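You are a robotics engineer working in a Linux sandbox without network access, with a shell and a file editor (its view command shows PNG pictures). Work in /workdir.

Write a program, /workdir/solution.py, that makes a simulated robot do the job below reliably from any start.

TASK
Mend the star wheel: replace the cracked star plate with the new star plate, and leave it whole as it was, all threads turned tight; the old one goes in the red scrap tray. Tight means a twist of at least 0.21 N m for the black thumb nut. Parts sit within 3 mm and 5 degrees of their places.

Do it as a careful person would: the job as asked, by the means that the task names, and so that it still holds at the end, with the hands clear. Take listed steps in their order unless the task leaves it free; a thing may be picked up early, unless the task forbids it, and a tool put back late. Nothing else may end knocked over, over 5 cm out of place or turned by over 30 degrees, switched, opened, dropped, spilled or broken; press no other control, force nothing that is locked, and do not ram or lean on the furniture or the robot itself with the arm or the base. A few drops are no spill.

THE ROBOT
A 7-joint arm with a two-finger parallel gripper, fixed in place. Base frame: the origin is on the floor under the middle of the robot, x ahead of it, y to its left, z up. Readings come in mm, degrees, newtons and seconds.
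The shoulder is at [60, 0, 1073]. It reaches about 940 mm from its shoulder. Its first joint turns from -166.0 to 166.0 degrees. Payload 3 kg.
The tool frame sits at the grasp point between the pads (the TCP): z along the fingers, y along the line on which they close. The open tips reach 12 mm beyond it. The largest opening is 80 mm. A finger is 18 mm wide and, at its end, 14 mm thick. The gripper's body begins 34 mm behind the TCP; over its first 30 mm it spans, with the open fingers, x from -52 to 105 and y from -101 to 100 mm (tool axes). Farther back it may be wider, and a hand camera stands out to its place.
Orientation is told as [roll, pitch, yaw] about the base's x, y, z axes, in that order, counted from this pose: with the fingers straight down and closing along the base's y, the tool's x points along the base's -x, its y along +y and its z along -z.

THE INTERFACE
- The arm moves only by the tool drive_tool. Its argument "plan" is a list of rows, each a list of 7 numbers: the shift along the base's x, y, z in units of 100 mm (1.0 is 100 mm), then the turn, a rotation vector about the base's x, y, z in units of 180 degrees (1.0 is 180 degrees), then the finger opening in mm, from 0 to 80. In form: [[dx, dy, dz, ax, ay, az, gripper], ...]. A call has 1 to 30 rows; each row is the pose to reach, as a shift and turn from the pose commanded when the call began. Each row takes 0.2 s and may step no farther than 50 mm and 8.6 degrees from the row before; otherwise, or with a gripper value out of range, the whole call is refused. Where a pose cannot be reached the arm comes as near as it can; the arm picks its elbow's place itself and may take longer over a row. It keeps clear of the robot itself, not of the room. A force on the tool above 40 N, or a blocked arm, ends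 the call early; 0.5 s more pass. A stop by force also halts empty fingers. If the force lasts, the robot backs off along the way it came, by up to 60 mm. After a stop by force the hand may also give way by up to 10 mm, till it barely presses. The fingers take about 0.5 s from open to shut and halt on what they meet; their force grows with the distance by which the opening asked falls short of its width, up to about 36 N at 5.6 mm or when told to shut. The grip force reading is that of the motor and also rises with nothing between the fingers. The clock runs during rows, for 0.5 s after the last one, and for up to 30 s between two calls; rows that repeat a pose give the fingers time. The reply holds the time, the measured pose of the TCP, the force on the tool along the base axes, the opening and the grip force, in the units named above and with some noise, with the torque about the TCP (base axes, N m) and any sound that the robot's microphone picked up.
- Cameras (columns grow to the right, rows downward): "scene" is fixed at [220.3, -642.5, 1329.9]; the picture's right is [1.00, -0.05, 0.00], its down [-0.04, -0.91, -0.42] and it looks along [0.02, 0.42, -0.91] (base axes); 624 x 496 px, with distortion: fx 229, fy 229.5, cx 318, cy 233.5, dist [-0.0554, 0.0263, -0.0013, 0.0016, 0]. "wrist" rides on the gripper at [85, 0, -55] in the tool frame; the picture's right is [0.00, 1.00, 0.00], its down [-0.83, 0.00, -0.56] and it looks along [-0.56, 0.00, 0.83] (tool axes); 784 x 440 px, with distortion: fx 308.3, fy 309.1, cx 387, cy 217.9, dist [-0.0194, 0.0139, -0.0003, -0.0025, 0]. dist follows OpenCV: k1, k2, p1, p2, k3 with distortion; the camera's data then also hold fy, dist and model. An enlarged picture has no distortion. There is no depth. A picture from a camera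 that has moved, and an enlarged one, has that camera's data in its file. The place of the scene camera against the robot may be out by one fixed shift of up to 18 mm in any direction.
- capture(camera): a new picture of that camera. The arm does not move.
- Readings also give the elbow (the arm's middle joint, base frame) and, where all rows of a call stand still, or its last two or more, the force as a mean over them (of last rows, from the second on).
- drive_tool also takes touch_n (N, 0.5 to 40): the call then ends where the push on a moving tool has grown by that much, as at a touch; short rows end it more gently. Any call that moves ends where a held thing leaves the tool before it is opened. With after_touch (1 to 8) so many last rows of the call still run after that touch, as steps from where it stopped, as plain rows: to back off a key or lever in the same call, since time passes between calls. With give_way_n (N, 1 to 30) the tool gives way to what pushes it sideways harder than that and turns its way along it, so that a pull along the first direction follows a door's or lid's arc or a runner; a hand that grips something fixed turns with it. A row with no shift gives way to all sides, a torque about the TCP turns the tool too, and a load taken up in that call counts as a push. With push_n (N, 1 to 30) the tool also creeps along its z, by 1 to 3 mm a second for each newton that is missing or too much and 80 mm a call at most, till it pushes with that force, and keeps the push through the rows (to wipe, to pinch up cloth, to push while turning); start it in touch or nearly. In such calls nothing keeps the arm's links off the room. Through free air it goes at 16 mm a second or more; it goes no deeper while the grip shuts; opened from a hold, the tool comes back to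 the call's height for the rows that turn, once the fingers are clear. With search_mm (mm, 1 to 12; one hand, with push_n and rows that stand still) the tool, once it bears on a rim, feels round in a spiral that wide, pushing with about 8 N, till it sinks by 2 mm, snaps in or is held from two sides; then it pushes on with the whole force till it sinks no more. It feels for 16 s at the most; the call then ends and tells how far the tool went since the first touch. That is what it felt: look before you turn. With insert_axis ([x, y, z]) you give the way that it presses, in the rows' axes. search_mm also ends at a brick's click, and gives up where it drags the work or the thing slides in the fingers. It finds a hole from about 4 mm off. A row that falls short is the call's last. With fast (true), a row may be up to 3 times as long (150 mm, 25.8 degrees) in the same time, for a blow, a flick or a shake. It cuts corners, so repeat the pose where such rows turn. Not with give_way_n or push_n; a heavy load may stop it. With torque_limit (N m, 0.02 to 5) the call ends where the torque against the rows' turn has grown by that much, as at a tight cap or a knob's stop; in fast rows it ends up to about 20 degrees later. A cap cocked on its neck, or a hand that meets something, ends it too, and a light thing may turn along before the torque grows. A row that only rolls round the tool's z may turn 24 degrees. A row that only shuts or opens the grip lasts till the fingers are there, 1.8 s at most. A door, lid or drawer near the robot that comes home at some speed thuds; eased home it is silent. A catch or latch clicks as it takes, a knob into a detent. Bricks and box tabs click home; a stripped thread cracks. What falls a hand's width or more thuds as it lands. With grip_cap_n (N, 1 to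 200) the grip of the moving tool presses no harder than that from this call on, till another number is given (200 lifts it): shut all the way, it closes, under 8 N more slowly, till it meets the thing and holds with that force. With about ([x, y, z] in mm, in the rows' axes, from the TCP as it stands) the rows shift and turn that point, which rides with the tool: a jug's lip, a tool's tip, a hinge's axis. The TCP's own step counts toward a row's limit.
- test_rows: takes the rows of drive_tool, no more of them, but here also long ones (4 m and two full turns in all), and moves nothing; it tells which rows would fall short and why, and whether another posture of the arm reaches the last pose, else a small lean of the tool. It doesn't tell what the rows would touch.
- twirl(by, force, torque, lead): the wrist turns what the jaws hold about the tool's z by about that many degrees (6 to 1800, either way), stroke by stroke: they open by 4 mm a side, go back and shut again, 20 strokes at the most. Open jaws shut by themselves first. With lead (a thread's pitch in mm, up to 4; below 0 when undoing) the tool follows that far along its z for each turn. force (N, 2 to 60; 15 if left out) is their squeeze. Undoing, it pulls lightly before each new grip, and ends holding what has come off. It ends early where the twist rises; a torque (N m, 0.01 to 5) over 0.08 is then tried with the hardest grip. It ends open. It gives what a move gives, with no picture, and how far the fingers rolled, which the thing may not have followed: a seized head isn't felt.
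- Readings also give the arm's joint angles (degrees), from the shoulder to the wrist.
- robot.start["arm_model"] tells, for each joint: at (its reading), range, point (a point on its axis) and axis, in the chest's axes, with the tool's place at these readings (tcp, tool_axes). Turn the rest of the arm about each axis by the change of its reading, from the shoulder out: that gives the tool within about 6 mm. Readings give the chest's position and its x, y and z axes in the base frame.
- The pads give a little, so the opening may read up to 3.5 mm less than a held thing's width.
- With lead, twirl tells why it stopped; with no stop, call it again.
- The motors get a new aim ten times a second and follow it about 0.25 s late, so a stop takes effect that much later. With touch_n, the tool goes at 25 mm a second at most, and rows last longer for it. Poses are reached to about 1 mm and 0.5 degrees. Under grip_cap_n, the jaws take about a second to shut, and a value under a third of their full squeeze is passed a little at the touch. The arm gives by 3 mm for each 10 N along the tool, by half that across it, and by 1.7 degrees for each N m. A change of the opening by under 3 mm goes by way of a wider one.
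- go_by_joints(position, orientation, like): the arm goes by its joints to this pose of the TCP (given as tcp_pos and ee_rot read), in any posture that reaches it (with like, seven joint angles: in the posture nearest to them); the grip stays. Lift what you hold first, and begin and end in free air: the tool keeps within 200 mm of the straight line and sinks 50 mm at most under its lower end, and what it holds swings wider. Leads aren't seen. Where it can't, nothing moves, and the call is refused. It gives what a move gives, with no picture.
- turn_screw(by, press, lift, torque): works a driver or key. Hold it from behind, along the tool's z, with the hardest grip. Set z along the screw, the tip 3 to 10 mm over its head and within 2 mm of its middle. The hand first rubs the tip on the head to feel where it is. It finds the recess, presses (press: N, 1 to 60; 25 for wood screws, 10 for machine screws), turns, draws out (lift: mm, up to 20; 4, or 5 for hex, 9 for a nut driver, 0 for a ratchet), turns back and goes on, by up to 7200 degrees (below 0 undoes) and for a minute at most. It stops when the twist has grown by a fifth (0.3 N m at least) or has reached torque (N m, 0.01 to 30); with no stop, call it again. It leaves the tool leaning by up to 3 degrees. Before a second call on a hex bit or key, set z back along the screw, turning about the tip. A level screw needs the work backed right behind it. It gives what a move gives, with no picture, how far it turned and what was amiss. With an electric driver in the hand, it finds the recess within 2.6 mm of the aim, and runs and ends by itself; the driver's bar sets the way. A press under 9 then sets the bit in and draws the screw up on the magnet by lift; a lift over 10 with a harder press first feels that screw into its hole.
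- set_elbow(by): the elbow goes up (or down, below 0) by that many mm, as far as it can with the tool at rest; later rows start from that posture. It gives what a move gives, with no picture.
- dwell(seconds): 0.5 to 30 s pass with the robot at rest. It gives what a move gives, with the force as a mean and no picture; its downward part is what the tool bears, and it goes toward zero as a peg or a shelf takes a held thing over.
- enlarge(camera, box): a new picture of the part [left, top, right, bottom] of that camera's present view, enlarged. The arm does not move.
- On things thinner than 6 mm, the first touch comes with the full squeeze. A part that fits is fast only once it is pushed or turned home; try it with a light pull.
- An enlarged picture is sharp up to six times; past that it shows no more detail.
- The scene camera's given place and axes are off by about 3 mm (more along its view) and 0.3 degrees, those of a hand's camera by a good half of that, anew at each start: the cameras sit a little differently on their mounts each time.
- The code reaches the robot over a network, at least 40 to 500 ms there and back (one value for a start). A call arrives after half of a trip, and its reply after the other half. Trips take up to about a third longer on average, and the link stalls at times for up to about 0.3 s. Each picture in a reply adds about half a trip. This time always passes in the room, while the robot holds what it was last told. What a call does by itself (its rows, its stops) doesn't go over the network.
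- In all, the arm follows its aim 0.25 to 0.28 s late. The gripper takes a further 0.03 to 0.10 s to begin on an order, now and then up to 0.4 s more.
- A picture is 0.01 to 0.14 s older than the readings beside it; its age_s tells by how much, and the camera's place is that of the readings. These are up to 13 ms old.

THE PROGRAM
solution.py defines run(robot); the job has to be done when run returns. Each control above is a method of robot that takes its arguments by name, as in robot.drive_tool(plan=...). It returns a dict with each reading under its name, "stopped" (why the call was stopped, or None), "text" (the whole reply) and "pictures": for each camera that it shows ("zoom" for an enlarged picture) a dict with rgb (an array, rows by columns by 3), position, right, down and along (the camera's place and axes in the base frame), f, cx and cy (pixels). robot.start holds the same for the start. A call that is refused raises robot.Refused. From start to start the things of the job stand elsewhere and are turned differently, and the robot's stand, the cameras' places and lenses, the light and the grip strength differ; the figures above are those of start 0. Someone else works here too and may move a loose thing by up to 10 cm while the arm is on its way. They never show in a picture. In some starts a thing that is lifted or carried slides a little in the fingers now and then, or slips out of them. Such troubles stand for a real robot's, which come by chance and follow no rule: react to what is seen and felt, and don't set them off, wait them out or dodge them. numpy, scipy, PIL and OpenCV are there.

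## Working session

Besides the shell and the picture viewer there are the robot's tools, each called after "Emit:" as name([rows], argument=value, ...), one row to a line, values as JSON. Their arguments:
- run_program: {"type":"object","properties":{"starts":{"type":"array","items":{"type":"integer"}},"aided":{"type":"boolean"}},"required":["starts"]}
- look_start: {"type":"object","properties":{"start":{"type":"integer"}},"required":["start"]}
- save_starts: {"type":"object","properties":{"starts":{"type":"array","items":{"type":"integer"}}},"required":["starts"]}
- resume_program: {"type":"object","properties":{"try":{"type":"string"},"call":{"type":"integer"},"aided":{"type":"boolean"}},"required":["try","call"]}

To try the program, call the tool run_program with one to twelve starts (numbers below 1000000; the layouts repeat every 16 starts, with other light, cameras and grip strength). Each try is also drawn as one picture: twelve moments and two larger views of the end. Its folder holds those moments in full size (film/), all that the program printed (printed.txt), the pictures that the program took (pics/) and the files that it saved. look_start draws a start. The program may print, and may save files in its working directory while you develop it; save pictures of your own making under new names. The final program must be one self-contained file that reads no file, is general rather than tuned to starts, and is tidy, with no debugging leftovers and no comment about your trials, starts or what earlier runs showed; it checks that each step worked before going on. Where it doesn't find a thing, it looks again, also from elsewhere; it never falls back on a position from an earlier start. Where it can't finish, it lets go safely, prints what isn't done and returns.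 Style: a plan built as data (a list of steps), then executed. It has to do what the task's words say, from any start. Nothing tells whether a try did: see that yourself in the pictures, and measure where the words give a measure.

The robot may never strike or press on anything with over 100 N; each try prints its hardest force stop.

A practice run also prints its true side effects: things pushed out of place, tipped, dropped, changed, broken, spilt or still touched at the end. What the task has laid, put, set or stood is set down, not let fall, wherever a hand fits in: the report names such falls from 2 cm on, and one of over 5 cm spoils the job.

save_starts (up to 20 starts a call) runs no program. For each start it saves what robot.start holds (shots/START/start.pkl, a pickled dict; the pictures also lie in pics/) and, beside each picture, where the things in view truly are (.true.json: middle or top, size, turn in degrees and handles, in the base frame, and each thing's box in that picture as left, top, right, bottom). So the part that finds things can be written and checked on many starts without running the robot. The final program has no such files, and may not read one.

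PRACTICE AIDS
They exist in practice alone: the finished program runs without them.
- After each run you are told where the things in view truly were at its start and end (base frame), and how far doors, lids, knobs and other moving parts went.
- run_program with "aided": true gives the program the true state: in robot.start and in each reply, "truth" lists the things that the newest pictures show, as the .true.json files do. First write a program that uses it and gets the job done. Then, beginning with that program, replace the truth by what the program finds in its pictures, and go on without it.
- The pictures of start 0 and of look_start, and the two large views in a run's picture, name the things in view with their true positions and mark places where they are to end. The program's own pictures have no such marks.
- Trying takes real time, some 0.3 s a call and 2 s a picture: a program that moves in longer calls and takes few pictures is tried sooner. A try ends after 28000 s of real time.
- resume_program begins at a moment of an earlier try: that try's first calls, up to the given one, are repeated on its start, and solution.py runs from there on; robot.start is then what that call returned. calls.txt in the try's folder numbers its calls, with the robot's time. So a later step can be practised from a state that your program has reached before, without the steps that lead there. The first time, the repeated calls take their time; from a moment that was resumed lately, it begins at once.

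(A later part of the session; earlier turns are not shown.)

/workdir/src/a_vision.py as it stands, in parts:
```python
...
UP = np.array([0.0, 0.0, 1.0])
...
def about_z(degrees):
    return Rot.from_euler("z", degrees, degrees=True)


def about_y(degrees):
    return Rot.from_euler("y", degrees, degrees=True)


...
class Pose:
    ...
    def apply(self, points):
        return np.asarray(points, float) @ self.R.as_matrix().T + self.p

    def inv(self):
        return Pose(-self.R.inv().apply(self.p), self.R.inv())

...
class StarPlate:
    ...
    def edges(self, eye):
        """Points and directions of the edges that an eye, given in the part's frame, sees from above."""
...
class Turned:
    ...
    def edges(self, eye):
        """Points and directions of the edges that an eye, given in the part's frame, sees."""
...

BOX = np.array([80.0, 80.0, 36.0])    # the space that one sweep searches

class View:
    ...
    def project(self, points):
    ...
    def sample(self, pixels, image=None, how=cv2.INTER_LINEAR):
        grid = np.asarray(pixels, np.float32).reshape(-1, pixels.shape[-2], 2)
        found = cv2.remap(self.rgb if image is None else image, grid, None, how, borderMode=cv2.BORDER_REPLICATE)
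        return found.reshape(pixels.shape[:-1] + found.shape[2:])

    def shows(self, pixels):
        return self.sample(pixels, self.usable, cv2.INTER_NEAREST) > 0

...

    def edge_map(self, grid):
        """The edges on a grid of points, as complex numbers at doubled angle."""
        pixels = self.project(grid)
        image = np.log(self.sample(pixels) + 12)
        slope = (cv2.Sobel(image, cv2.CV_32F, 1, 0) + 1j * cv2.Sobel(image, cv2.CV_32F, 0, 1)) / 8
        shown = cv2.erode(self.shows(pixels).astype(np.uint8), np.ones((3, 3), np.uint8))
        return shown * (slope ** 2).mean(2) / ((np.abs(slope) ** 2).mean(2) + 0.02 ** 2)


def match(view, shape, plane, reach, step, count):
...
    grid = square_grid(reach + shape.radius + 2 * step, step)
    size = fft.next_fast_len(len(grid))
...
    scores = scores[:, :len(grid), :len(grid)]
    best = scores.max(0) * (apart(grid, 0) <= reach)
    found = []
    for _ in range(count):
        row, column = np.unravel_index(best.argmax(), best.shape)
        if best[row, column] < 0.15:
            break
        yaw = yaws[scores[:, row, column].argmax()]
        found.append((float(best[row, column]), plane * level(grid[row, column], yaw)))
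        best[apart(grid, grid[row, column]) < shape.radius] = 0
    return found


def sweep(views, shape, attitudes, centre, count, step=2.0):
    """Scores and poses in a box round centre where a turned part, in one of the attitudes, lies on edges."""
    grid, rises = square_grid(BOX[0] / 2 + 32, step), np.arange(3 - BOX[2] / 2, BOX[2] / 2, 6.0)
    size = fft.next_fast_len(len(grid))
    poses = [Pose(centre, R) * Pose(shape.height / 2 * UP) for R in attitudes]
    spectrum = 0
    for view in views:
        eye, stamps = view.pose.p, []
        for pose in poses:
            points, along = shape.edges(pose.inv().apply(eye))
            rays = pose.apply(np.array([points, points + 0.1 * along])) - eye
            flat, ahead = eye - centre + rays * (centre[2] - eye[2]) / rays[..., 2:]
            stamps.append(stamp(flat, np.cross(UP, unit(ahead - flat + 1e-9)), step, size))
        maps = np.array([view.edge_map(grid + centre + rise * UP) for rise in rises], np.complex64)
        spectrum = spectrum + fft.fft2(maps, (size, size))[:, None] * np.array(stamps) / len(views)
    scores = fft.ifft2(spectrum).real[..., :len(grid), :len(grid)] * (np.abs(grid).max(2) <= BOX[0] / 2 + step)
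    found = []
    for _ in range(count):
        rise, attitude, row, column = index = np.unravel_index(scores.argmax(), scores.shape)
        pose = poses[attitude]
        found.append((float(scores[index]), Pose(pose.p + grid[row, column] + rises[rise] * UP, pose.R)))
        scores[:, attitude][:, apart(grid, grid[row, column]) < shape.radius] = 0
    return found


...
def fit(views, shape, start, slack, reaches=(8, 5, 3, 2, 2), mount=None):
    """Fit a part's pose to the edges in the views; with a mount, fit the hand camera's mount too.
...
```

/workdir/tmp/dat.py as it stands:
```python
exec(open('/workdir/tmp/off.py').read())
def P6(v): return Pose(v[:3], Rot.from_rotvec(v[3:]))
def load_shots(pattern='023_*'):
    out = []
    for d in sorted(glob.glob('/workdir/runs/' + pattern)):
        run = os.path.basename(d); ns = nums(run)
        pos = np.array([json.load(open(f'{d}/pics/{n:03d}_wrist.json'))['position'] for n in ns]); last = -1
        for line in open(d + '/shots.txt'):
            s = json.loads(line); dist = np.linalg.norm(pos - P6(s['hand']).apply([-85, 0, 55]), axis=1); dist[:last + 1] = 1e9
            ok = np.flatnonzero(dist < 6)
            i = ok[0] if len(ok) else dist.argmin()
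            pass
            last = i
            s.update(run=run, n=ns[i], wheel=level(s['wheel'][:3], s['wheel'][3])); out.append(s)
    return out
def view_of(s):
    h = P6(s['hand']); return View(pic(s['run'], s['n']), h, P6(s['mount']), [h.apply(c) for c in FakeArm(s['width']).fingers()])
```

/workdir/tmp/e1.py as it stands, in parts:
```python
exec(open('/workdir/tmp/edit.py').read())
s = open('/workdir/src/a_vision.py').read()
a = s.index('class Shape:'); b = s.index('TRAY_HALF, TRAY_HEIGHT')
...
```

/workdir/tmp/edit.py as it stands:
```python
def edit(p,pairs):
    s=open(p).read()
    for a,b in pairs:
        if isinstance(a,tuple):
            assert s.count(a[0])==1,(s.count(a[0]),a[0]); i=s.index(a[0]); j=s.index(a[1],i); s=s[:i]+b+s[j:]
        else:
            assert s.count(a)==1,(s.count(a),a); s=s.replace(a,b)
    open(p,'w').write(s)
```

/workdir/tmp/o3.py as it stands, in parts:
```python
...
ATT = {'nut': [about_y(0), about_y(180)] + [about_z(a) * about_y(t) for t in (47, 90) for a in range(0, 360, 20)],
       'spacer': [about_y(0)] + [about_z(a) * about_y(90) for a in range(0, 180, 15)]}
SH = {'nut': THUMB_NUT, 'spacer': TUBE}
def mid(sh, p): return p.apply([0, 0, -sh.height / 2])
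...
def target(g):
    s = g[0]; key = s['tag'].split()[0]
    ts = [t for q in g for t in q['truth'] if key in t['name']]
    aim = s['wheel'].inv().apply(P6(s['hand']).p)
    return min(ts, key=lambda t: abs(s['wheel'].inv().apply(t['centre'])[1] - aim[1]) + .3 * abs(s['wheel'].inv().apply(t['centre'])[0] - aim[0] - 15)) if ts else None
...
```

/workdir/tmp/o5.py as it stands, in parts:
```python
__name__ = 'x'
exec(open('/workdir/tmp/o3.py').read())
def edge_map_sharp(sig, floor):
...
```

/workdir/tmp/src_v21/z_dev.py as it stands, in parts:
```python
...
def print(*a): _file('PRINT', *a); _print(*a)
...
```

```bash
cd /workdir && cat > tmp/e2.py <<'EOF'
exec(open('/workdir/tmp/edit.py').read())
edit('/workdir/src/a_vision.py', [
(('    def edge_map(self, grid):', 'def match('), '''    def edge_map(self, grid, crisp=False):
        """The edges on a grid of points, as complex numbers at doubled angle; crisp leaves out shadow and shine."""
        pixels = self.project(grid)
        image, floor = np.log(self.sample(pixels) + 12), 0.02
        if crisp:
            image, floor = image - cv2.GaussianBlur(image, (0, 0), 1.2), 0.006
        slope = (cv2.Sobel(image, cv2.CV_32F, 1, 0) + 1j * cv2.Sobel(image, cv2.CV_32F, 0, 1)) / 8
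        shown = cv2.erode(self.shows(pixels).astype(np.uint8), np.ones((3, 3), np.uint8))
        return shown * (slope ** 2).mean(2) / ((np.abs(slope) ** 2).mean(2) + floor ** 2)


'''),
("count, step=2.0):", "count, step=1.5):"),
("np.arange(3 - BOX[2] / 2, BOX[2] / 2, 6.0)", "np.arange(2 - BOX[2] / 2, BOX[2] / 2, 4.0)"),
("BOX[0] / 2 + 32", "BOX[0] / 2 + 30"),
("centre + rise * UP) for", "centre + rise * UP, crisp=True) for"),
("[80.0, 80.0, 36.0]", "[80.0, 80.0, 56.0]"),
])
EOF
python3 tmp/e2.py; cat > tmp/o6.py <<'EOF'
__name__ = 'x'
exec(open('/workdir/tmp/o3.py').read())
ATT['spacer'] = [about_y(0)] + [about_z(a) * about_y(90) for a in range(0, 180, 10)]
rng = np.random.default_rng(int(sys.argv[1]))
for g in groups:
    if 'over' in g[0]['tag']: continue
    t = target(g); key = g[0]['tag'].split()[0]; sh = SH[key]
    if t is None: continue
    views = [view_of(s) for s in g]; t0 = time.time()
    ms = sweep(views, sh, ATT[key], np.array(t['centre']) + rng.uniform(-1, 1, 3) * [15, 15, 22], 14); t1 = time.time()
    res = []
    for sc, p in ms:
        q, share, _ = fit(views, sh, p, [2, 2, 2, 0, 0, 5], (3, 2, 2))
        n = sum(len(sh.edges(q.inv().apply(v.pose.p))[0]) for v in views) / 3
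        res.append((share, sc, q, (share - .4) * n))
    res.sort(key=lambda r: -r[3]); b = res[0]
    o = next((r for r in res if abs(r[2].tilt - b[2].tilt) > 30 or np.linalg.norm(mid(sh, r[2]) - mid(sh, b[2])) > 4), None)
    err = mid(sh, b[2]) - t['centre']
    print(g[0]['run'][9:], g[0]['tag'], 'tilt', t['tilt'], '| best %.0f %.2f sc %.2f (top %.2f) tilt %.0f' % (b[3], b[0], b[1], ms[0][0], b[2].tilt), 'err', err.round(1), '| other', o and '%.0f %.2f sc %.2f tilt %.0f' % (o[3], o[0], o[1], o[2].tilt), 'time %.1f %.1f' % (t1 - t0, time.time() - t1), '<<<<' if abs(b[2].tilt - t['tilt']) > 15 or abs(err).max() > 2 else '')
EOF
python3 tmp/o6.py 0
```

```text
0 nut 1 tilt 0 | best 100 0.98 sc 0.89 (top 0.89) tilt 0 err [ 0.1 -0.1 -0.3] | other 61 0.66 sc 0.81 tilt 180 time 1.0 0.4 
0 nut 2 tilt 180 | best 105 0.85 sc 0.85 (top 0.85) tilt 180 err [-0.2 -0.3  0.7] | other 83 0.88 sc 0.77 tilt 0 time 0.5 0.4 
0 nut 3 tilt 180 | best 112 0.88 sc 0.88 (top 0.88) tilt 180 err [ 0.2 -0.1  0.1] | other 81 0.86 sc 0.80 tilt 0 time 0.6 0.4 
0 spacer 1 tilt 90 | best 69 0.81 sc 0.59 (top 0.59) tilt 90 err [-0.5 -0.  -0.3] | other 18 0.51 sc 0.41 tilt 90 time 0.3 0.5 
0 spacer 2 tilt 90 | best 65 0.77 sc 0.59 (top 0.59) tilt 90 err [-0.5  0.5  1.2] | other 34 0.59 sc 0.34 tilt 90 time 0.3 0.5 
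0 spacer 3 tilt 90 | best 90 0.88 sc 0.62 (top 0.62) tilt 90 err [0.2 0.  0.2] | other 22 0.52 sc 0.43 tilt 90 time 0.5 0.4 
1 nut 1 tilt 90 | best 74 0.75 sc 0.36 (top 0.44) tilt 90 err [ 0.3 -0.2 -1.1] | other 36 0.56 sc 0.35 tilt 90 time 1.0 0.5 
1 nut 2 tilt 180 | best 108 0.87 sc 0.84 (top 0.84) tilt 180 err [0.3 0.1 0.3] | other 83 0.88 sc 0.78 tilt 0 time 1.0 0.7 
1 nut 3 tilt 180 | best 103 0.85 sc 0.84 (top 0.84) tilt 180 err [ 0.2  0.2 -0.3] | other 78 0.85 sc 0.79 tilt 0 time 0.5 0.5 
1 spacer 1 tilt 0 | best 89 0.87 sc 0.71 (top 0.71) tilt 0 err [ 0.1  0.1 -0.7] | other -8 0.36 sc 0.28 tilt 90 time 0.3 0.5 
1 spacer 2 tilt 0 | best 95 0.90 sc 0.74 (top 0.74) tilt 0 err [-0.5  0.4 -0.5] | other 38 0.62 sc 0.37 tilt 90 time 0.4 0.7 
1 spacer 3 tilt 0 | best 82 0.83 sc 0.68 (top 0.68) tilt 0 err [-0.6  0.1 -0.5] | other 10 0.45 sc 0.33 tilt 0 time 0.6 0.5 
13 nut 1 tilt 0 | best 100 0.98 sc 0.82 (top 0.82) tilt 0 err [ 0.3  0.2 -0.9] | other 57 0.67 sc 0.45 tilt 47 time 1.1 0.6 
13 nut 2 tilt 180 | best 122 0.93 sc 0.84 (top 0.84) tilt 180 err [-0.5 -0.2  0.4] | other 85 0.89 sc 0.76 tilt 0 time 0.7 0.5 
13 nut 3 tilt 180 | best 128 0.95 sc 0.88 (top 0.88) tilt 180 err [-0.1 -0.3  0.7] | other 82 0.87 sc 0.76 tilt 0 time 1.2 0.4 
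13 spacer 1 tilt 90 | best 36 0.61 sc 0.54 (top 0.54) tilt 90 err [-0.8 -0.3 -0.9] | other 22 0.53 sc 0.39 tilt 90 time 0.4 0.9 
13 spacer 2 tilt 90 | best 69 0.81 sc 0.57 (top 0.57) tilt 90 err [ 0.4 -0.1 -0.3] | other 23 0.54 sc 0.37 tilt 90 time 0.6 0.4 
13 spacer 3 tilt 90 | best 76 0.82 sc 0.49 (top 0.57) tilt 90 err [ 0.1 -0.1 -0.4] | other 35 0.59 sc 0.40 tilt 90 time 0.2 0.4 
14 nut 1 tilt 0 | best 99 0.97 sc 0.87 (top 0.87) tilt 0 err [-0.   0.1 -0.2] | other 65 0.68 sc 0.81 tilt 180 time 1.1 0.4 
14 nut 2 tilt 180 | best 112 0.88 sc 0.83 (top 0.83) tilt 180 err [0.2 0.3 0.4] | other 82 0.87 sc 0.78 tilt 0 time 0.6 0.4 
14 nut 3 tilt 180 | best 124 0.94 sc 0.89 (top 0.89) tilt 180 err [0.3 0.3 0.3] | other 83 0.88 sc 0.78 tilt 0 time 0.5 0.4 
14 spacer 1 tilt 90 | best 70 0.81 sc 0.59 (top 0.59) tilt 90 err [-0.1  0.4  0.2] | other 34 0.60 sc 0.44 tilt 90 time 0.3 0.4 
14 spacer 2 tilt 0 | best 93 0.89 sc 0.68 (top 0.68) tilt 0 err [ 0.3 -0.1 -0.1] | other 20 0.51 sc 0.30 tilt 90 time 0.3 0.5 
14 spacer 3 tilt 91 | best 74 0.82 sc 0.44 (top 0.45) tilt 90 err [-0.1 -0.4 -0.3] | other 25 0.54 sc 0.37 tilt 90 time 0.7 0.4 
5 nut 1 tilt 0 | best 96 0.95 sc 0.85 (top 0.85) tilt 0 err [ 0.3  0.3 -0.6] | other 26 0.54 sc 0.69 tilt 47 time 1.2 0.5 
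5 nut 2 tilt 0 | best 101 0.98 sc 0.86 (top 0.86) tilt 0 err [-0.5 -0.3 -0.6] | other 42 0.64 sc 0.72 tilt 47 time 1.0 0.4 
5 nut 3 tilt 180 | best 117 0.90 sc 0.80 (top 0.80) tilt 180 err [ 0.4 -0.3  0.6] | other 83 0.88 sc 0.74 tilt 0 time 0.5 0.4 
5 spacer 1 tilt 90 | best 66 0.79 sc 0.56 (top 0.56) tilt 90 err [ 0.  -0.4 -0.3] | other 31 0.58 sc 0.37 tilt 90 time 0.3 0.3 
5 spacer 2 tilt 90 | best 33 0.59 sc 0.43 (top 0.58) tilt 90 err [  7.4   0.9 -12.7] | other 30 0.57 sc 0.58 tilt 90 time 0.3 0.3 <<<<
5 spacer 3 tilt 90 | best 84 0.89 sc 0.53 (top 0.57) tilt 90 err [ 0.2  0.4 -0.8] | other 61 0.78 sc 0.53 tilt 90 time 0.5 0.4 
6 nut 1 tilt 0 | best 64 0.77 sc 0.71 (top 0.71) tilt 0 err [ 0.4 -0.3 -0.1] | other 41 0.64 sc 0.66 tilt 47 time 1.1 0.4 
6 nut 2 tilt 180 | best 93 0.80 sc 0.76 (top 0.76) tilt 180 err [-0.1  0.2  0.4] | other 67 0.78 sc 0.75 tilt 0 time 0.7 0.6 
6 nut 3 tilt 90 | best 84 0.78 sc 0.53 (top 0.59) tilt 90 err [0.1 0.1 0.5] | other 45 0.62 sc 0.49 tilt 90 time 1.3 0.5 
6 spacer 1 tilt 0 | best 70 0.77 sc 0.72 (top 0.72) tilt 0 err [-0.  -0.2  0.7] | other 19 0.50 sc 0.29 tilt 0 time 0.3 0.4 
6 spacer 2 tilt 0 | best 66 0.75 sc 0.74 (top 0.74) tilt 0 err [-0.  -0.   0.6] | other 29 0.56 sc 0.34 tilt 90 time 0.4 0.3 
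6 spacer 3 tilt 0 | best 31 0.56 sc 0.66 (top 0.66) tilt 0 err [-0.6 -0.5 -5.3] | other -14 0.32 sc 0.28 tilt 90 time 0.3 0.4 <<<<
8 nut 1 tilt 180 | best 106 0.86 sc 0.78 (top 0.78) tilt 180 err [ 0.4 -0.   0.8] | other 63 0.76 sc 0.75 tilt 0 time 0.8 0.4 
8 nut 2 tilt 0 | best 70 0.80 sc 0.73 (top 0.73) tilt 0 err [-0.7 -0.4  0.7] | other 44 0.59 sc 0.66 tilt 180 time 0.5 0.4 
8 nut 3 tilt 180 | best 104 0.85 sc 0.78 (top 0.78) tilt 180 err [-0.3 -0.2  1.4] | other 62 0.76 sc 0.76 tilt 0 time 0.7 0.3 
8 spacer 1 tilt 90 | best 66 0.79 sc 0.64 (top 0.64) tilt 90 err [ 0.2 -0.3  0.1] | other 13 0.48 sc 0.32 tilt 90 time 0.2 0.3 
8 spacer 2 tilt 0 | best 85 0.85 sc 0.68 (top 0.68) tilt 0 err [-0.  -0.4  0.8] | other 2 0.41 sc 0.31 tilt 90 time 0.3 0.4 
8 spacer 3 tilt 90 | best 38 0.60 sc 0.55 (top 0.55) tilt 90 err [-2.9  0.7  5.3] | other 30 0.56 sc 0.42 tilt 90 time 0.3 0.4 <<<<
9 nut 1 tilt 0 | best 101 0.98 sc 0.88 (top 0.88) tilt 0 err [-0.7 -0.3  0.4] | other 66 0.69 sc 0.82 tilt 180 time 2.4 0.4 
9 nut 2 tilt 0 | best 101 0.98 sc 0.87 (top 0.87) tilt 0 err [ 0.4  0.1 -0.1] | other 64 0.67 sc 0.80 tilt 180 time 0.7 0.4 
```

```bash
cd /workdir && cat build.sh && wc -l src/* && cat src/a_vision.py
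```

```text
#!/bin/sh
cd /workdir
if [ "$1" = final ]; then cat src/a_vision.py src/b_arm.py src/c_job.py > solution.py
else cat src/a_vision.py src/b_arm.py src/c_job.py src/z_dev.py $1 > solution.py; fi
python3 -c "import ast;ast.parse(open('solution.py').read())"
  352 src/a_vision.py
  121 src/b_arm.py
  658 src/c_job.py
   87 src/z_dev.py
 1218 total
"""Mend the star wheel: strip it, scrap the cracked plate, and build it up again on the new one.

Lengths are in mm, angles in degrees and forces in newtons, all in the base frame.
"""
from contextlib import suppress
from dataclasses import dataclass
from functools import lru_cache
from itertools import islice

import cv2
import numpy as np
from scipy import fft
from scipy.spatial.transform import Rotation as Rot

# ---------------------------------------------------------------- geometry

UP = np.array([0.0, 0.0, 1.0])


def unit(v):
    return v / np.linalg.norm(v, axis=-1, keepdims=True)


def about_z(degrees):
    return Rot.from_euler("z", degrees, degrees=True)


def about_y(degrees):
    return Rot.from_euler("y", degrees, degrees=True)


def heading(degrees):
    a = np.radians(degrees)
    return np.stack([np.cos(a), np.sin(a), 0 * a], -1)


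def bearing(v):
    return np.degrees(np.arctan2(v[1], v[0]))


def wrap(degrees, period=360):
    return (degrees + period / 2) % period - period / 2


def apart(a, b):
    """Distance as seen from above."""
    return np.linalg.norm((np.asarray(a) - b)[..., :2], axis=-1)


def at_height(p, z):
    return np.array([p[0], p[1], z], float)


def square_grid(half, step):
    span = np.arange(-int(half / step), int(half / step) + 1) * step
    return np.stack(np.meshgrid(span, span, [0.0]), -1)[:, :, 0]


class Pose:
    """A place and a turn. A part's origin is the middle of its top face."""

    def __init__(self, p=(0, 0, 0), R=None):
        self.p = np.array(p, float)
        self.R = Rot.identity() if R is None else R

    def __mul__(self, other):
        return Pose(self.apply(other.p), self.R * other.R)

    def apply(self, points):
        return np.asarray(points, float) @ self.R.as_matrix().T + self.p

    def inv(self):
        return Pose(-self.R.inv().apply(self.p), self.R.inv())

    def raised(self, by):
        return Pose(self.p + by * UP, self.R)

    def backed(self, by):
        """Shifted along its own z; for the hand, that is away from what it points at."""
        return Pose(self.apply(by * UP), self.R)

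    def nudged(self, d):
        """Shifted by d[:3] and turned about its own origin by the rotation vector d[3:]."""
        return Pose(self.p + d[:3], Rot.from_rotvec(d[3:], degrees=True) * self.R)

    @property
    def yaw(self):
        return bearing(self.R.apply([1, 0, 0]))

    @property
    def tilt(self):
        return np.degrees(np.arccos(np.clip(self.R.apply(UP)[2], -1, 1)))


def level(p, yaw):
    return Pose(p, about_z(yaw))


# ---------------------------------------------------------------- the parts' shapes

STUDS = 37.0 * heading(np.array([0, 120, 240]))


def circle(centre, radius, spacing):
    """Points on a level circle, and the ways from its centre to them."""
    outward = heading(np.linspace(0, 360, max(24, int(2 * np.pi * radius / spacing)), endpoint=False))
    return centre + radius * outward, outward


def stamp(points, normals, step, size):
    """The spectrum of an outline on a grid, with its normals at doubled angle."""
    cells, image = np.round(points / step).astype(int) % size, np.zeros((size, size), np.complex64)
    np.add.at(image, (cells[:, 1], cells[:, 0]), (normals[:, 0] + 1j * normals[:, 1]) ** 2 / len(normals))
    return fft.fft2(image).conj()


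class StarPlate:
    """A disc with six pockets in its rim, three holes for the studs and one for the hub."""
    radius, height, period = 86.0, 10.0, 120

    def __init__(self, pocket):
        self.cuts = [(centre, pocket) for centre in 78.2 * heading(np.arange(30, 360, 60))]
        self.cuts += [(stud, 4.75) for stud in STUDS] + [(np.zeros(3), 15.75)]
        rims = [(circle(0, self.radius, 2.0), 1)] + [(circle(*cut, 2.0), -1) for cut in self.cuts]
        points = np.vstack([points for (points, _), _ in rims])
        normals = np.vstack([sign * outward for (_, outward), sign in rims])
        real = self.solid(points - 0.5 * normals)
        self.points, self.normals = points[real], normals[real]
        self.face = self.points - 5 * self.normals

    def solid(self, p):
        return (apart(p, 0) < self.radius) & np.all([apart(p, centre) > radius for centre, radius in self.cuts], 0)

    def edges(self, eye):
        """Points and directions of the edges that an eye, given in the part's frame, sees from above."""
        along = np.cross(UP, self.normals)
        foot = self.points - self.height * UP
        sight = eye - foot
        shown = (unit(sight) * self.normals).sum(1) > 0.15
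        shares = np.array([0.05, 0.15, 0.3, 0.65, 1.0])[:, None, None]
        shown &= ~self.solid(foot + shares * sight * self.height / np.maximum(sight[:, 2:], 1e-3)).any(0)
        return np.vstack([self.points, foot[shown]]), np.vstack([along, along[shown]])

    @lru_cache(maxsize=8)
    def stamps(self, step, size):
        """Yaws, and for each the stamp of the top outline."""
        yaws = np.arange(0, self.period / 2, 5.0)
        return yaws, np.array([stamp(about_z(yaw).apply(self.points), about_z(yaw).apply(self.normals), step, size)
                               for yaw in yaws])


class Turned:
    """A bored stack of cylinders, each a radius with the depths of its ends under the top face."""
    period = 30

    def __init__(self, cylinders, bore, bevel):
        self.cylinders = cylinders
        self.radius, self.height = cylinders[0][0], cylinders[-1][2]
        rings = [(bore, 0), (bore, self.height), (self.radius - bevel, 0)]
        rings += [(radius, foot - bevel) for radius, _, foot in cylinders]
        circles = [circle(-depth * UP, radius, 1.0) for radius, depth in rings]
        self.points = np.vstack([points for points, _ in circles])
        self.along = np.cross(UP, np.vstack([outward for _, outward in circles]))
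        self.face = circle(0, (bore + self.radius) / 2, 2.0)[0]

    def solid(self, p):
        return np.any([(apart(p, 0) < radius - 0.1) & (-p[..., 2] > top + 0.1) & (-p[..., 2] < foot - 0.1)
                       for radius, top, foot in self.cylinders], 0)

    def edges(self, eye):
        """Points and directions of the edges that an eye, given in the part's frame, sees."""
        points, along = [self.points], [self.along]
        for radius, top, foot in self.cylinders:
            for side in (-1, 1) if apart(eye, 0) > 1.5 * radius else ():
                angle = bearing(eye) + side * np.degrees(np.arccos(radius / apart(eye, 0)))
                points.append(radius * heading(angle) - np.arange(top + 1, foot)[:, None] * UP)
                along.append(np.tile(UP, (len(points[-1]), 1)))
        points, along = np.vstack(points), np.vstack(along)
        shown = ~self.solid(points + np.array([1, 2, 4, 8, 16])[:, None, None] * unit(eye - points)).any(0)
        return points[shown], along[shown]


WHITE_PLATE = StarPlate(19.5)
GREEN_PLATE = StarPlate(24.5)
THUMB_NUT = Turned([(13.6, 0, 10), (7.7, 10, 16)], bore=4.5, bevel=0.0)
TUBE = Turned([(9.0, 0, 40)], bore=4.7, bevel=0.3)
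TRAY_HALF, TRAY_HEIGHT, TRAY_FLOOR = 110.0, 28.0, 4.0
TRAY_RIM = np.array([TRAY_HALF * heading(a) + run * heading(a + 90)
                     for a in range(0, 360, 90) for run in np.linspace(-TRAY_HALF, TRAY_HALF, 45)])


# ---------------------------------------------------------------- seeing

BOX = np.array([80.0, 80.0, 56.0])    # the space that one sweep searches


class View:
    """A picture with its camera. A hand camera is placed by the hand's pose and its mount."""

    def __init__(self, picture, hand=None, mount=None, hidden=()):
        self.rgb = cv2.GaussianBlur(picture["rgb"].astype(np.float32), (0, 0), 0.6)
        self.focal = np.array([picture["f"], picture.get("fy") or picture["f"]])
        self.centre = np.array([picture["cx"], picture["cy"]])
        self.dist = np.zeros(5) if picture.get("dist") is None else np.array(picture["dist"], float)
        self.hand = hand
        self.pose = self.given_pose(picture) if hand is None else hand * mount
        self.usable = np.zeros(self.rgb.shape[:2], np.uint8)
        self.usable[4:-4, 4:-4] = 1
        for corners in hidden:
            cv2.fillConvexPoly(self.usable, cv2.convexHull(self.project(corners).astype(np.int32)), 0)

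    @staticmethod
    def given_pose(picture):
        axes = np.array([picture[k] for k in ("right", "down", "along")], float)
        return Pose(picture["position"], Rot.from_matrix(axes.T))

    def project(self, points):
        q = self.pose.inv().apply(points)
        depth = np.maximum(q[..., 2], 1e-3)
        x, y = np.clip(q[..., 0] / depth, -3, 3), np.clip(q[..., 1] / depth, -3, 3)
        k1, k2, p1, p2, k3 = self.dist
        r2 = np.minimum(x * x + y * y, 4)
        g = 1 + r2 * (k1 + r2 * (k2 + r2 * k3))
        bent = [x * g + 2 * p1 * x * y + p2 * (r2 + 2 * x * x), y * g + p1 * (r2 + 2 * y * y) + 2 * p2 * x * y]
        return np.stack(bent, -1) * self.focal + self.centre

    def sample(self, pixels, image=None, how=cv2.INTER_LINEAR):
        grid = np.asarray(pixels, np.float32).reshape(-1, pixels.shape[-2], 2)
        found = cv2.remap(self.rgb if image is None else image, grid, None, how, borderMode=cv2.BORDER_REPLICATE)
        return found.reshape(pixels.shape[:-1] + found.shape[2:])

    def shows(self, pixels):
        return self.sample(pixels, self.usable, cv2.INTER_NEAREST) > 0

    def colour(self, points):
        """The median colour at those of the points that show."""
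        pixels = self.project(points)
        shown = self.shows(pixels)
        return np.median(self.sample(pixels)[shown], 0) + 1 if shown.any() else np.full(3, np.nan)

    def edge_map(self, grid, crisp=False):
        """The edges on a grid of points, as complex numbers at doubled angle; crisp leaves out shadow and shine."""
        pixels = self.project(grid)
        image, floor = np.log(self.sample(pixels) + 12), 0.02
        if crisp:
            image, floor = image - cv2.GaussianBlur(image, (0, 0), 1.2), 0.006
        slope = (cv2.Sobel(image, cv2.CV_32F, 1, 0) + 1j * cv2.Sobel(image, cv2.CV_32F, 0, 1)) / 8
        shown = cv2.erode(self.shows(pixels).astype(np.uint8), np.ones((3, 3), np.uint8))
        return shown * (slope ** 2).mean(2) / ((np.abs(slope) ** 2).mean(2) + floor ** 2)


def match(view, shape, plane, reach, step, count):
    """Scores and poses in a plane, within reach of its origin, where a plate's top outline lies on edges."""
    grid = square_grid(reach + shape.radius + 2 * step, step)
    size = fft.next_fast_len(len(grid))
    yaws, stamps = shape.stamps(step, size)
    scores = fft.ifft2(fft.fft2(view.edge_map(plane.apply(grid)), (size, size)) * stamps).real
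    scores = scores[:, :len(grid), :len(grid)]
    best = scores.max(0) * (apart(grid, 0) <= reach)
    found = []
    for _ in range(count):
        row, column = np.unravel_index(best.argmax(), best.shape)
        if best[row, column] < 0.15:
            break
        yaw = yaws[scores[:, row, column].argmax()]
        found.append((float(best[row, column]), plane * level(grid[row, column], yaw)))
        best[apart(grid, grid[row, column]) < shape.radius] = 0
    return found


def sweep(views, shape, attitudes, centre, count, step=1.5):
    """Scores and poses in a box round centre where a turned part, in one of the attitudes, lies on edges."""
    grid, rises = square_grid(BOX[0] / 2 + 30, step), np.arange(2 - BOX[2] / 2, BOX[2] / 2, 4.0)
    size = fft.next_fast_len(len(grid))
    poses = [Pose(centre, R) * Pose(shape.height / 2 * UP) for R in attitudes]
    spectrum = 0
    for view in views:
        eye, stamps = view.pose.p, []
        for pose in poses:
            points, along = shape.edges(pose.inv().apply(eye))
            rays = pose.apply(np.array([points, points + 0.1 * along])) - eye
            flat, ahead = eye - centre + rays * (centre[2] - eye[2]) / rays[..., 2:]
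            stamps.append(stamp(flat, np.cross(UP, unit(ahead - flat + 1e-9)), step, size))
        maps = np.array([view.edge_map(grid + centre + rise * UP, crisp=True) for rise in rises], np.complex64)
        spectrum = spectrum + fft.fft2(maps, (size, size))[:, None] * np.array(stamps) / len(views)
    scores = fft.ifft2(spectrum).real[..., :len(grid), :len(grid)] * (np.abs(grid).max(2) <= BOX[0] / 2 + step)
    found = []
    for _ in range(count):
        rise, attitude, row, column = index = np.unravel_index(scores.argmax(), scores.shape)
        pose = poses[attitude]
        found.append((float(scores[index]), Pose(pose.p + grid[row, column] + rises[rise] * UP, pose.R)))
        scores[:, attitude][:, apart(grid, grid[row, column]) < shape.radius] = 0
    return found


def trace(view, shape, pose, reach):
    """For the part's edge points: the nearest clear edge in the picture, within reach pixels."""
    points, directions = shape.edges(pose.inv().apply(view.pose.p))
    pixels = view.project(pose.apply(points))
    keep = view.shows(pixels)
    if keep.sum() < 10:
        return None
    points, pixels = points[keep], pixels[keep]
    along = unit(view.project(pose.apply(points + 0.1 * directions[keep])) - pixels + 1e-9)
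    across = along[:, ::-1] * [1, -1]
    steps = np.arange(-reach - 1.5, reach + 1.51, 0.5)
    lines = pixels[:, None] + steps[:, None] * across[:, None]
    colour = sum(view.sample(lines + s * along[:, None], how=cv2.INTER_CUBIC) for s in (-1, 0, 1)) / 3
    rise = np.linalg.norm(colour[:, 2:] - colour[:, :-2], axis=2)
    mid, left, right = rise[:, 1:-1], rise[:, :-2], rise[:, 2:]
    floor = 1.5 + 0.015 * colour.mean((1, 2))[:, None]
    peak = (mid >= left) & (mid > right) & (mid > floor)
    merit = peak * np.sqrt(mid) * np.exp(-0.5 * (steps[2:-2] / (0.6 * reach)) ** 2)
    i, k = np.arange(len(points)), merit.argmax(1)
    bend = np.minimum(left[i, k] - 2 * mid[i, k] + right[i, k], -1e-6)
    offset = steps[2:-2][k] + np.clip(0.25 * (left[i, k] - right[i, k]) / bend, -0.5, 0.5)
    weight = (merit[i, k] > 0) * np.minimum(1, mid[i, k] / (4 * floor[:, 0]))
    return points, pixels + offset[:, None] * across, across, weight


def fit(views, shape, start, slack, reaches=(8, 5, 3, 2, 2), mount=None):
    """Fit a part's pose to the edges in the views; with a mount, fit the hand camera's mount too.

    slack tells how far x, y, z and the turns about them may be off (0 keeps one fixed).
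    Gives the pose, the share of the edge points in view that lie on an edge, and the mount.
    """
    slack = np.r_[slack, [] if mount is None else [2.5, 2.5, 2.5, 0.4, 0.4, 0.4]]
    live = np.flatnonzero(slack)
    prior = 1 / slack[live] ** 2
    x = np.zeros(len(slack))

    def misses(x):
        pose = start.nudged(x[:6])
        if mount is not None:
            for view in views:
                view.pose = view.hand * mount.nudged(x[6:])
        return np.concatenate([((v.project(pose.apply(p)) - goal) * n).sum(1) for v, (p, goal, n, _) in traced])

    for reach in reaches:
        traced = [(v, t) for v in views if (t := trace(v, shape, start.nudged(x[:6]), reach))]
        if not traced:
            return start, 0.0, mount
        strength = np.concatenate([t[3] for _, t in traced])
        miss = misses(x)
        slope = np.stack([(misses(x + 0.01 * np.eye(len(x))[j]) - miss) / 0.01 for j in live], 1)
        step = np.zeros(len(live))
        for width in np.geomspace(reach, max(0.5, reach / 5), 5):
            weighted = slope.T * strength / (1 + ((miss + slope @ step) / width) ** 2) ** 2
            step = -np.linalg.solve(weighted @ slope + np.diag(prior), weighted @ miss + prior * x[live])
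        x[live] += step
        share = np.mean((np.abs(misses(x)) < 1.0) & (strength > 0))
    return start.nudged(x[:6]), float(share), None if mount is None else mount.nudged(x[6:])
```

```bash
cd /workdir && cat src/b_arm.py && cat src/z_dev.py
```

```text
# ---------------------------------------------------------------- the arm

class Trouble(Exception):
    """Something went amiss that another try may mend."""


class Arm:
    """Moves the hand. The hand's pose has its origin at the TCP; unturned, the fingers point down."""

    def __init__(self, robot):
        self.robot = robot
        self.note(robot.start)
        self.home = self.pose
        self.opening = min(80.0, self.width)
        self.mount = self.pose.inv() * View.given_pose(robot.start["pictures"]["wrist"])
        self.shoulder = robot.start["chest position"] + np.array(robot.start["arm_model"]["point"][1])
        self.least_width = 0.0    # under which the fingers have lost what they held

    @property
    def holding(self):
        return self.width > self.least_width > 0

    def note(self, reply):
        self.pose = Pose(reply["tcp_pos"], Rot.from_euler("xyz", reply["ee_rot"], degrees=True))
        self.width = reply["gripper_width"]
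        self.wrist_angle = reply["joint angles"][6]
        self.torque = np.array(reply["wrist_torque"])
        self.stopped = reply["stopped"] or ""

    def follow(self, poses, **options):
        """Go through the poses, one a row. Tells whether nothing stopped the hand."""
        for first in range(0, len(poses), 20):
            turn_back = self.pose.R.inv()
            rows = [[*(pose.p - self.pose.p) / 100, *(pose.R * turn_back).as_rotvec() / np.pi, self.opening]
                    for pose in poses[first:first + 20]]
            self.note(self.robot.drive_tool(plan=np.array(rows).tolist(), **options))
            if self.width < self.least_width or "left the tool" in self.stopped:
                raise Trouble("it slipped out of the fingers")
            if self.stopped:
                return False
        return True

    def line(self, goal, pace, **options):
        """Go straight to goal, pace mm a row."""
        way = np.r_[goal.p - self.pose.p, (goal.R * self.pose.R.inv()).as_rotvec(degrees=True)]
        rows = int(max(np.linalg.norm(way[:3]) / pace, np.linalg.norm(way[3:]) / 6)) + 1
        return self.follow([self.pose.nudged(way * k / rows) for k in range(1, rows + 1)], **options)

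    def feel(self, goal, pace, touch=5.0):
        """Go straight to goal, yielding sideways. Tells whether the hand got there untouched."""
        return self.line(goal, pace, give_way_n=1.5, touch_n=touch)

    def is_at(self, goal, mm, degrees):
        turn = np.degrees((goal.R * self.pose.R.inv()).magnitude())
        return np.linalg.norm(self.pose.p - goal.p) < mm and turn < degrees

    def settle(self, goal):
        """Come to rest very close to goal, in free air."""
        for _ in range(4):
            if not self.line(goal, 8, give_way_n=5.0, touch_n=8.0):
                raise Trouble("the hand met something")
            if apart(self.pose.p, goal.p) < 0.4 and self.is_at(goal, 1.5, 0.5):
                return
        if not self.is_at(goal, 2.5, 2):
            raise Trouble("the hand did not get to its place")

    def swing(self, goal):
        """Go to goal on an arc round the shoulder, turning the way that leaves the wrist more room."""
        ends = [(bearing(h.p - self.shoulder), apart(h.p, self.shoulder), h.p[2], h.yaw,
                 *(about_z(-h.yaw) * h.R).as_rotvec(degrees=True)) for h in (self.pose, goal)]
        start, way = np.array(ends[0]), np.subtract(ends[1], ends[0])
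        way[0] = wrap(way[0])
        way[3] = min(wrap(way[3]) + np.array([0, -360, 360]),
                     key=lambda turn: max(abs(self.wrist_angle + way[0] - turn + 45), 145) + abs(turn) / 100)
        length = np.linalg.norm([np.radians(way[0]) * max(ends[0][1], ends[1][1]), way[1], way[2]])
        rows = int(max(length / 35, np.linalg.norm(way[3:]) / 8)) + 1
        poses = []
        for k in range(1, rows + 1):
            angle, radius, z, yaw, *lean = start + way * k / rows
            poses.append(Pose(at_height(self.shoulder + radius * heading(angle), z),
                              about_z(yaw) * Rot.from_rotvec(lean, degrees=True)))
        return self.follow(poses)

    def rise(self, height):
        if self.pose.p[2] < height - 4:
            self.line(self.pose.raised(height - self.pose.p[2]), 20)

    def travel(self, goal, height):
        """Go up to at least that height, higher with a leaning hand, across, and down to goal."""
        height += 2.5 * max(0.0, self.pose.tilt - 3, goal.tilt - 3)
        self.rise(height)
        above = goal.raised(max(0.0, height - goal.p[2]))
        if not any(self.swing(above) and self.is_at(above, 6, 4) for _ in range(2)):
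            raise Trouble("the hand did not get to its place")
        if goal.p[2] < height - 1 and not self.line(goal, 20):
            raise Trouble("the hand met something")

    def grip(self, opening, **options):
        self.opening, self.least_width = min(80.0, float(opening)), 0.0
        self.follow([self.pose] * 3, **options)

    def twirl(self, by, force, torque):
        self.least_width = 0.0
        self.note(self.robot.twirl(by=by, force=force, torque=torque, lead=float(np.sign(by)) * PITCH))
        self.opening = 0.0 if "still held" in self.stopped else min(80.0, self.width)

    def fingers(self):
        """The corners of the pads and of the shanks, in the hand's frame."""
        pad = [(x, y, z) for x in (-10, 10) for y in (-1, 15.5) for z in (-13, 9)]
        shank = [(x, y, 3) for x in (-10.5, 10.5) for y in (8, 17)] + [(x, y, 40) for x in (-13, 13) for y in (4, 29)]
        return [(np.array(piece) + [0, self.width / 2, 0]) * [1, side, 1] for piece in (pad, shank) for side in (-1, 1)]

    def view(self, hand=None, hidden=()):
        """A picture from the wrist, in the base frame, or in that frame in which the hand has the given pose."""
        if hand is None:
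            self.note(self.robot.dwell(seconds=0.5))    # the hand creeps on a little after a move
            hand = self.pose
        picture = self.robot.capture(camera="wrist")["pictures"]["wrist"]
        return View(picture, hand, self.mount, [hand.apply(corners) for corners in [*self.fingers(), *hidden]])


# ======================= development only
import time as _time, traceback as _tb
np.set_printoptions(suppress=True, linewidth=200)
_S = dict(t=0, truth=[], n=0, job=None, last=None)
def _w(p):
    j = _S['job']
    if j is None or j.wheel is None: return f"{p.p.round(1)} yaw {p.yaw:.1f}"
    q = j.wheel.inv() * p
    return f"{q.p.round(1)} r{q.R.as_rotvec(degrees=True).round(1)}"
def _h(p): return f"{p.p.round(1)} r{p.R.as_rotvec(degrees=True).round(1)}"
_print = print
def _file(*a):
    with open('log.txt', 'a') as f: _print(*a, file=f)
def print(*a): _file('PRINT', *a); _print(*a)
def _log(*a): _file(f"  [{_S['n']} {_S['t']:.0f}s]", *a)
def _truth(key=''):
    j = _S['job']; out = []
    if j.wheel is None: return ''
    for t in _S['truth']:
        if key in t['name'] and 'centre' in t:
            c = np.array(t['centre']) + [0, 0, t['size'][2] / 2]
            out.append(f"{t['name'].split()[-1] if 'plate' not in t['name'] else t['name'].split()[0]}{j.wheel.inv().apply(c).round(0).astype(int).tolist()}" + (f"tilt{t['tilt']}" if t['tilt'] else ''))
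    return ' '.join(out)
class _R:
    def __init__(s, r): s.r = r; s.start = r.start; s.Refused = r.Refused
    def __getattr__(s, k):
        f = getattr(s.r, k)
        def g(**kw):
            r = f(**kw); _S['n'] += 1; _S['t'] = r.get('t', _S['t'])
            if 'truth' in r and k in ('capture',): _S['truth'] = r['truth']
            snd = [l for l in r['text'].split('\n') if l.startswith(('sound', 'heard', 'short', 'row', 'note'))]
            if k == 'twirl' or r.get('stopped') or snd:
                P = Pose(r['tcp_pos'], Rot.from_euler('xyz', r['ee_rot'], degrees=True))
                _log(k, 'at', _w(P), 'F', r['wrist_force'], 'T', r['wrist_torque'], 'w', r['gripper_width'], r.get('fingers rolled', ''), (r['stopped'] or '').replace('the force on the tool changed by as much as was asked','TOUCH').split('; the commanded')[0][:120], snd or '')
            return r
        return g
def _wrap(cls, name, after):
    f = getattr(cls, name)
    def g(self, *a, **k):
        r = f(self, *a, **k); after(self, r, *a); return r
    g.__name__ = name; setattr(cls, name, g)
def _name(j, p): return next(n for n, q in j.parts.items() if q is p)
_rec = recognise
def recognise(view, kind, guess):
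    r = _rec(view, kind, guess); _S['last'] = r; return r
_fit = fit
def fit(views, shape, *a, **k):
    r = _fit(views, shape, *a, **k); _S.setdefault('fits', []).append(r[1]); return r
_conf = Job.confirm
def _confirm(j, v, p, g):
    r = _conf(v, p, g)
    _log('confirm', _name(j, p), 'OK' if r else 'NO', f"{_S['last'][0]:.2f}", _w(_S['last'][1]), 'off', (_S['last'][1].p - g.p).round(1), '| true', _truth(_name(j, p).split()[0]))
    return r
Job.confirm = _confirm
_tray = tray_in
def tray_in(v, c):
    r = _tray(v, c); _log('tray', r[0] and _w(r[0]), f"in view {r[1]:.2f}", '| true', _truth('tray')); return r
_wrap(Job, 'candidates', lambda j, r, v, p, *a: _log('candidates', _name(j, p), [_w(x) for x in r]))
_reg = Job.regard
def _regard(j):
    _S['fits'] = []; before = j.in_hand
    try: _reg(j)
    finally: _log('regard', _h(j.in_hand), f"share {_S['fits'][0]:.2f}/{max(_S['fits']):.2f}", 'was', _h(before), 'w', j.arm.width)
Job.regard = _regard
_wrap(Job, 'choose_berth', lambda j, r, p, s: _log('berth', _name(j, p), j.wheel.inv().apply(p.berth).round()))
_wrap(Job, 'touch_down', lambda j, r, h: _log('down: dz', round(j.arm.pose.p[2] - h.p[2], 1), 'part at', _w(j.arm.pose * j.in_hand)))
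_wrap(Job, 'take_hold', lambda j, r, p: _log('hold', _name(j, p), 'w', j.arm.width, _h(j.in_hand)))
_line = Arm.line
def _line2(a, goal, pace, **k):
    r = _line(a, goal, pace, **k)
    if pace == 1 and not k: _log('twist', round(a.pose.yaw, 1), a.torque[2])
    return r
Arm.line = _line2
_do = Job.do
def _do2(j, step, *names):
    _S['job'] = j; t0 = _time.process_time(); _file('==', step.__name__, *names)
    r = _do(j, step, *names)
    if step.__name__ == 'survey' and r: _log('wheel', _h(j.wheel), 'mount', _h(j.arm.mount), 'share', round(_S['fits'][-1], 2))
    _log('done; cpu', round(_time.process_time() - t0, 1), _truth())
    return r
Job.do = _do2
_run = run
def run(robot):
    try: _run(_R(robot))
    except Exception: _tb.print_exc(); print(_tb.format_exc())
```

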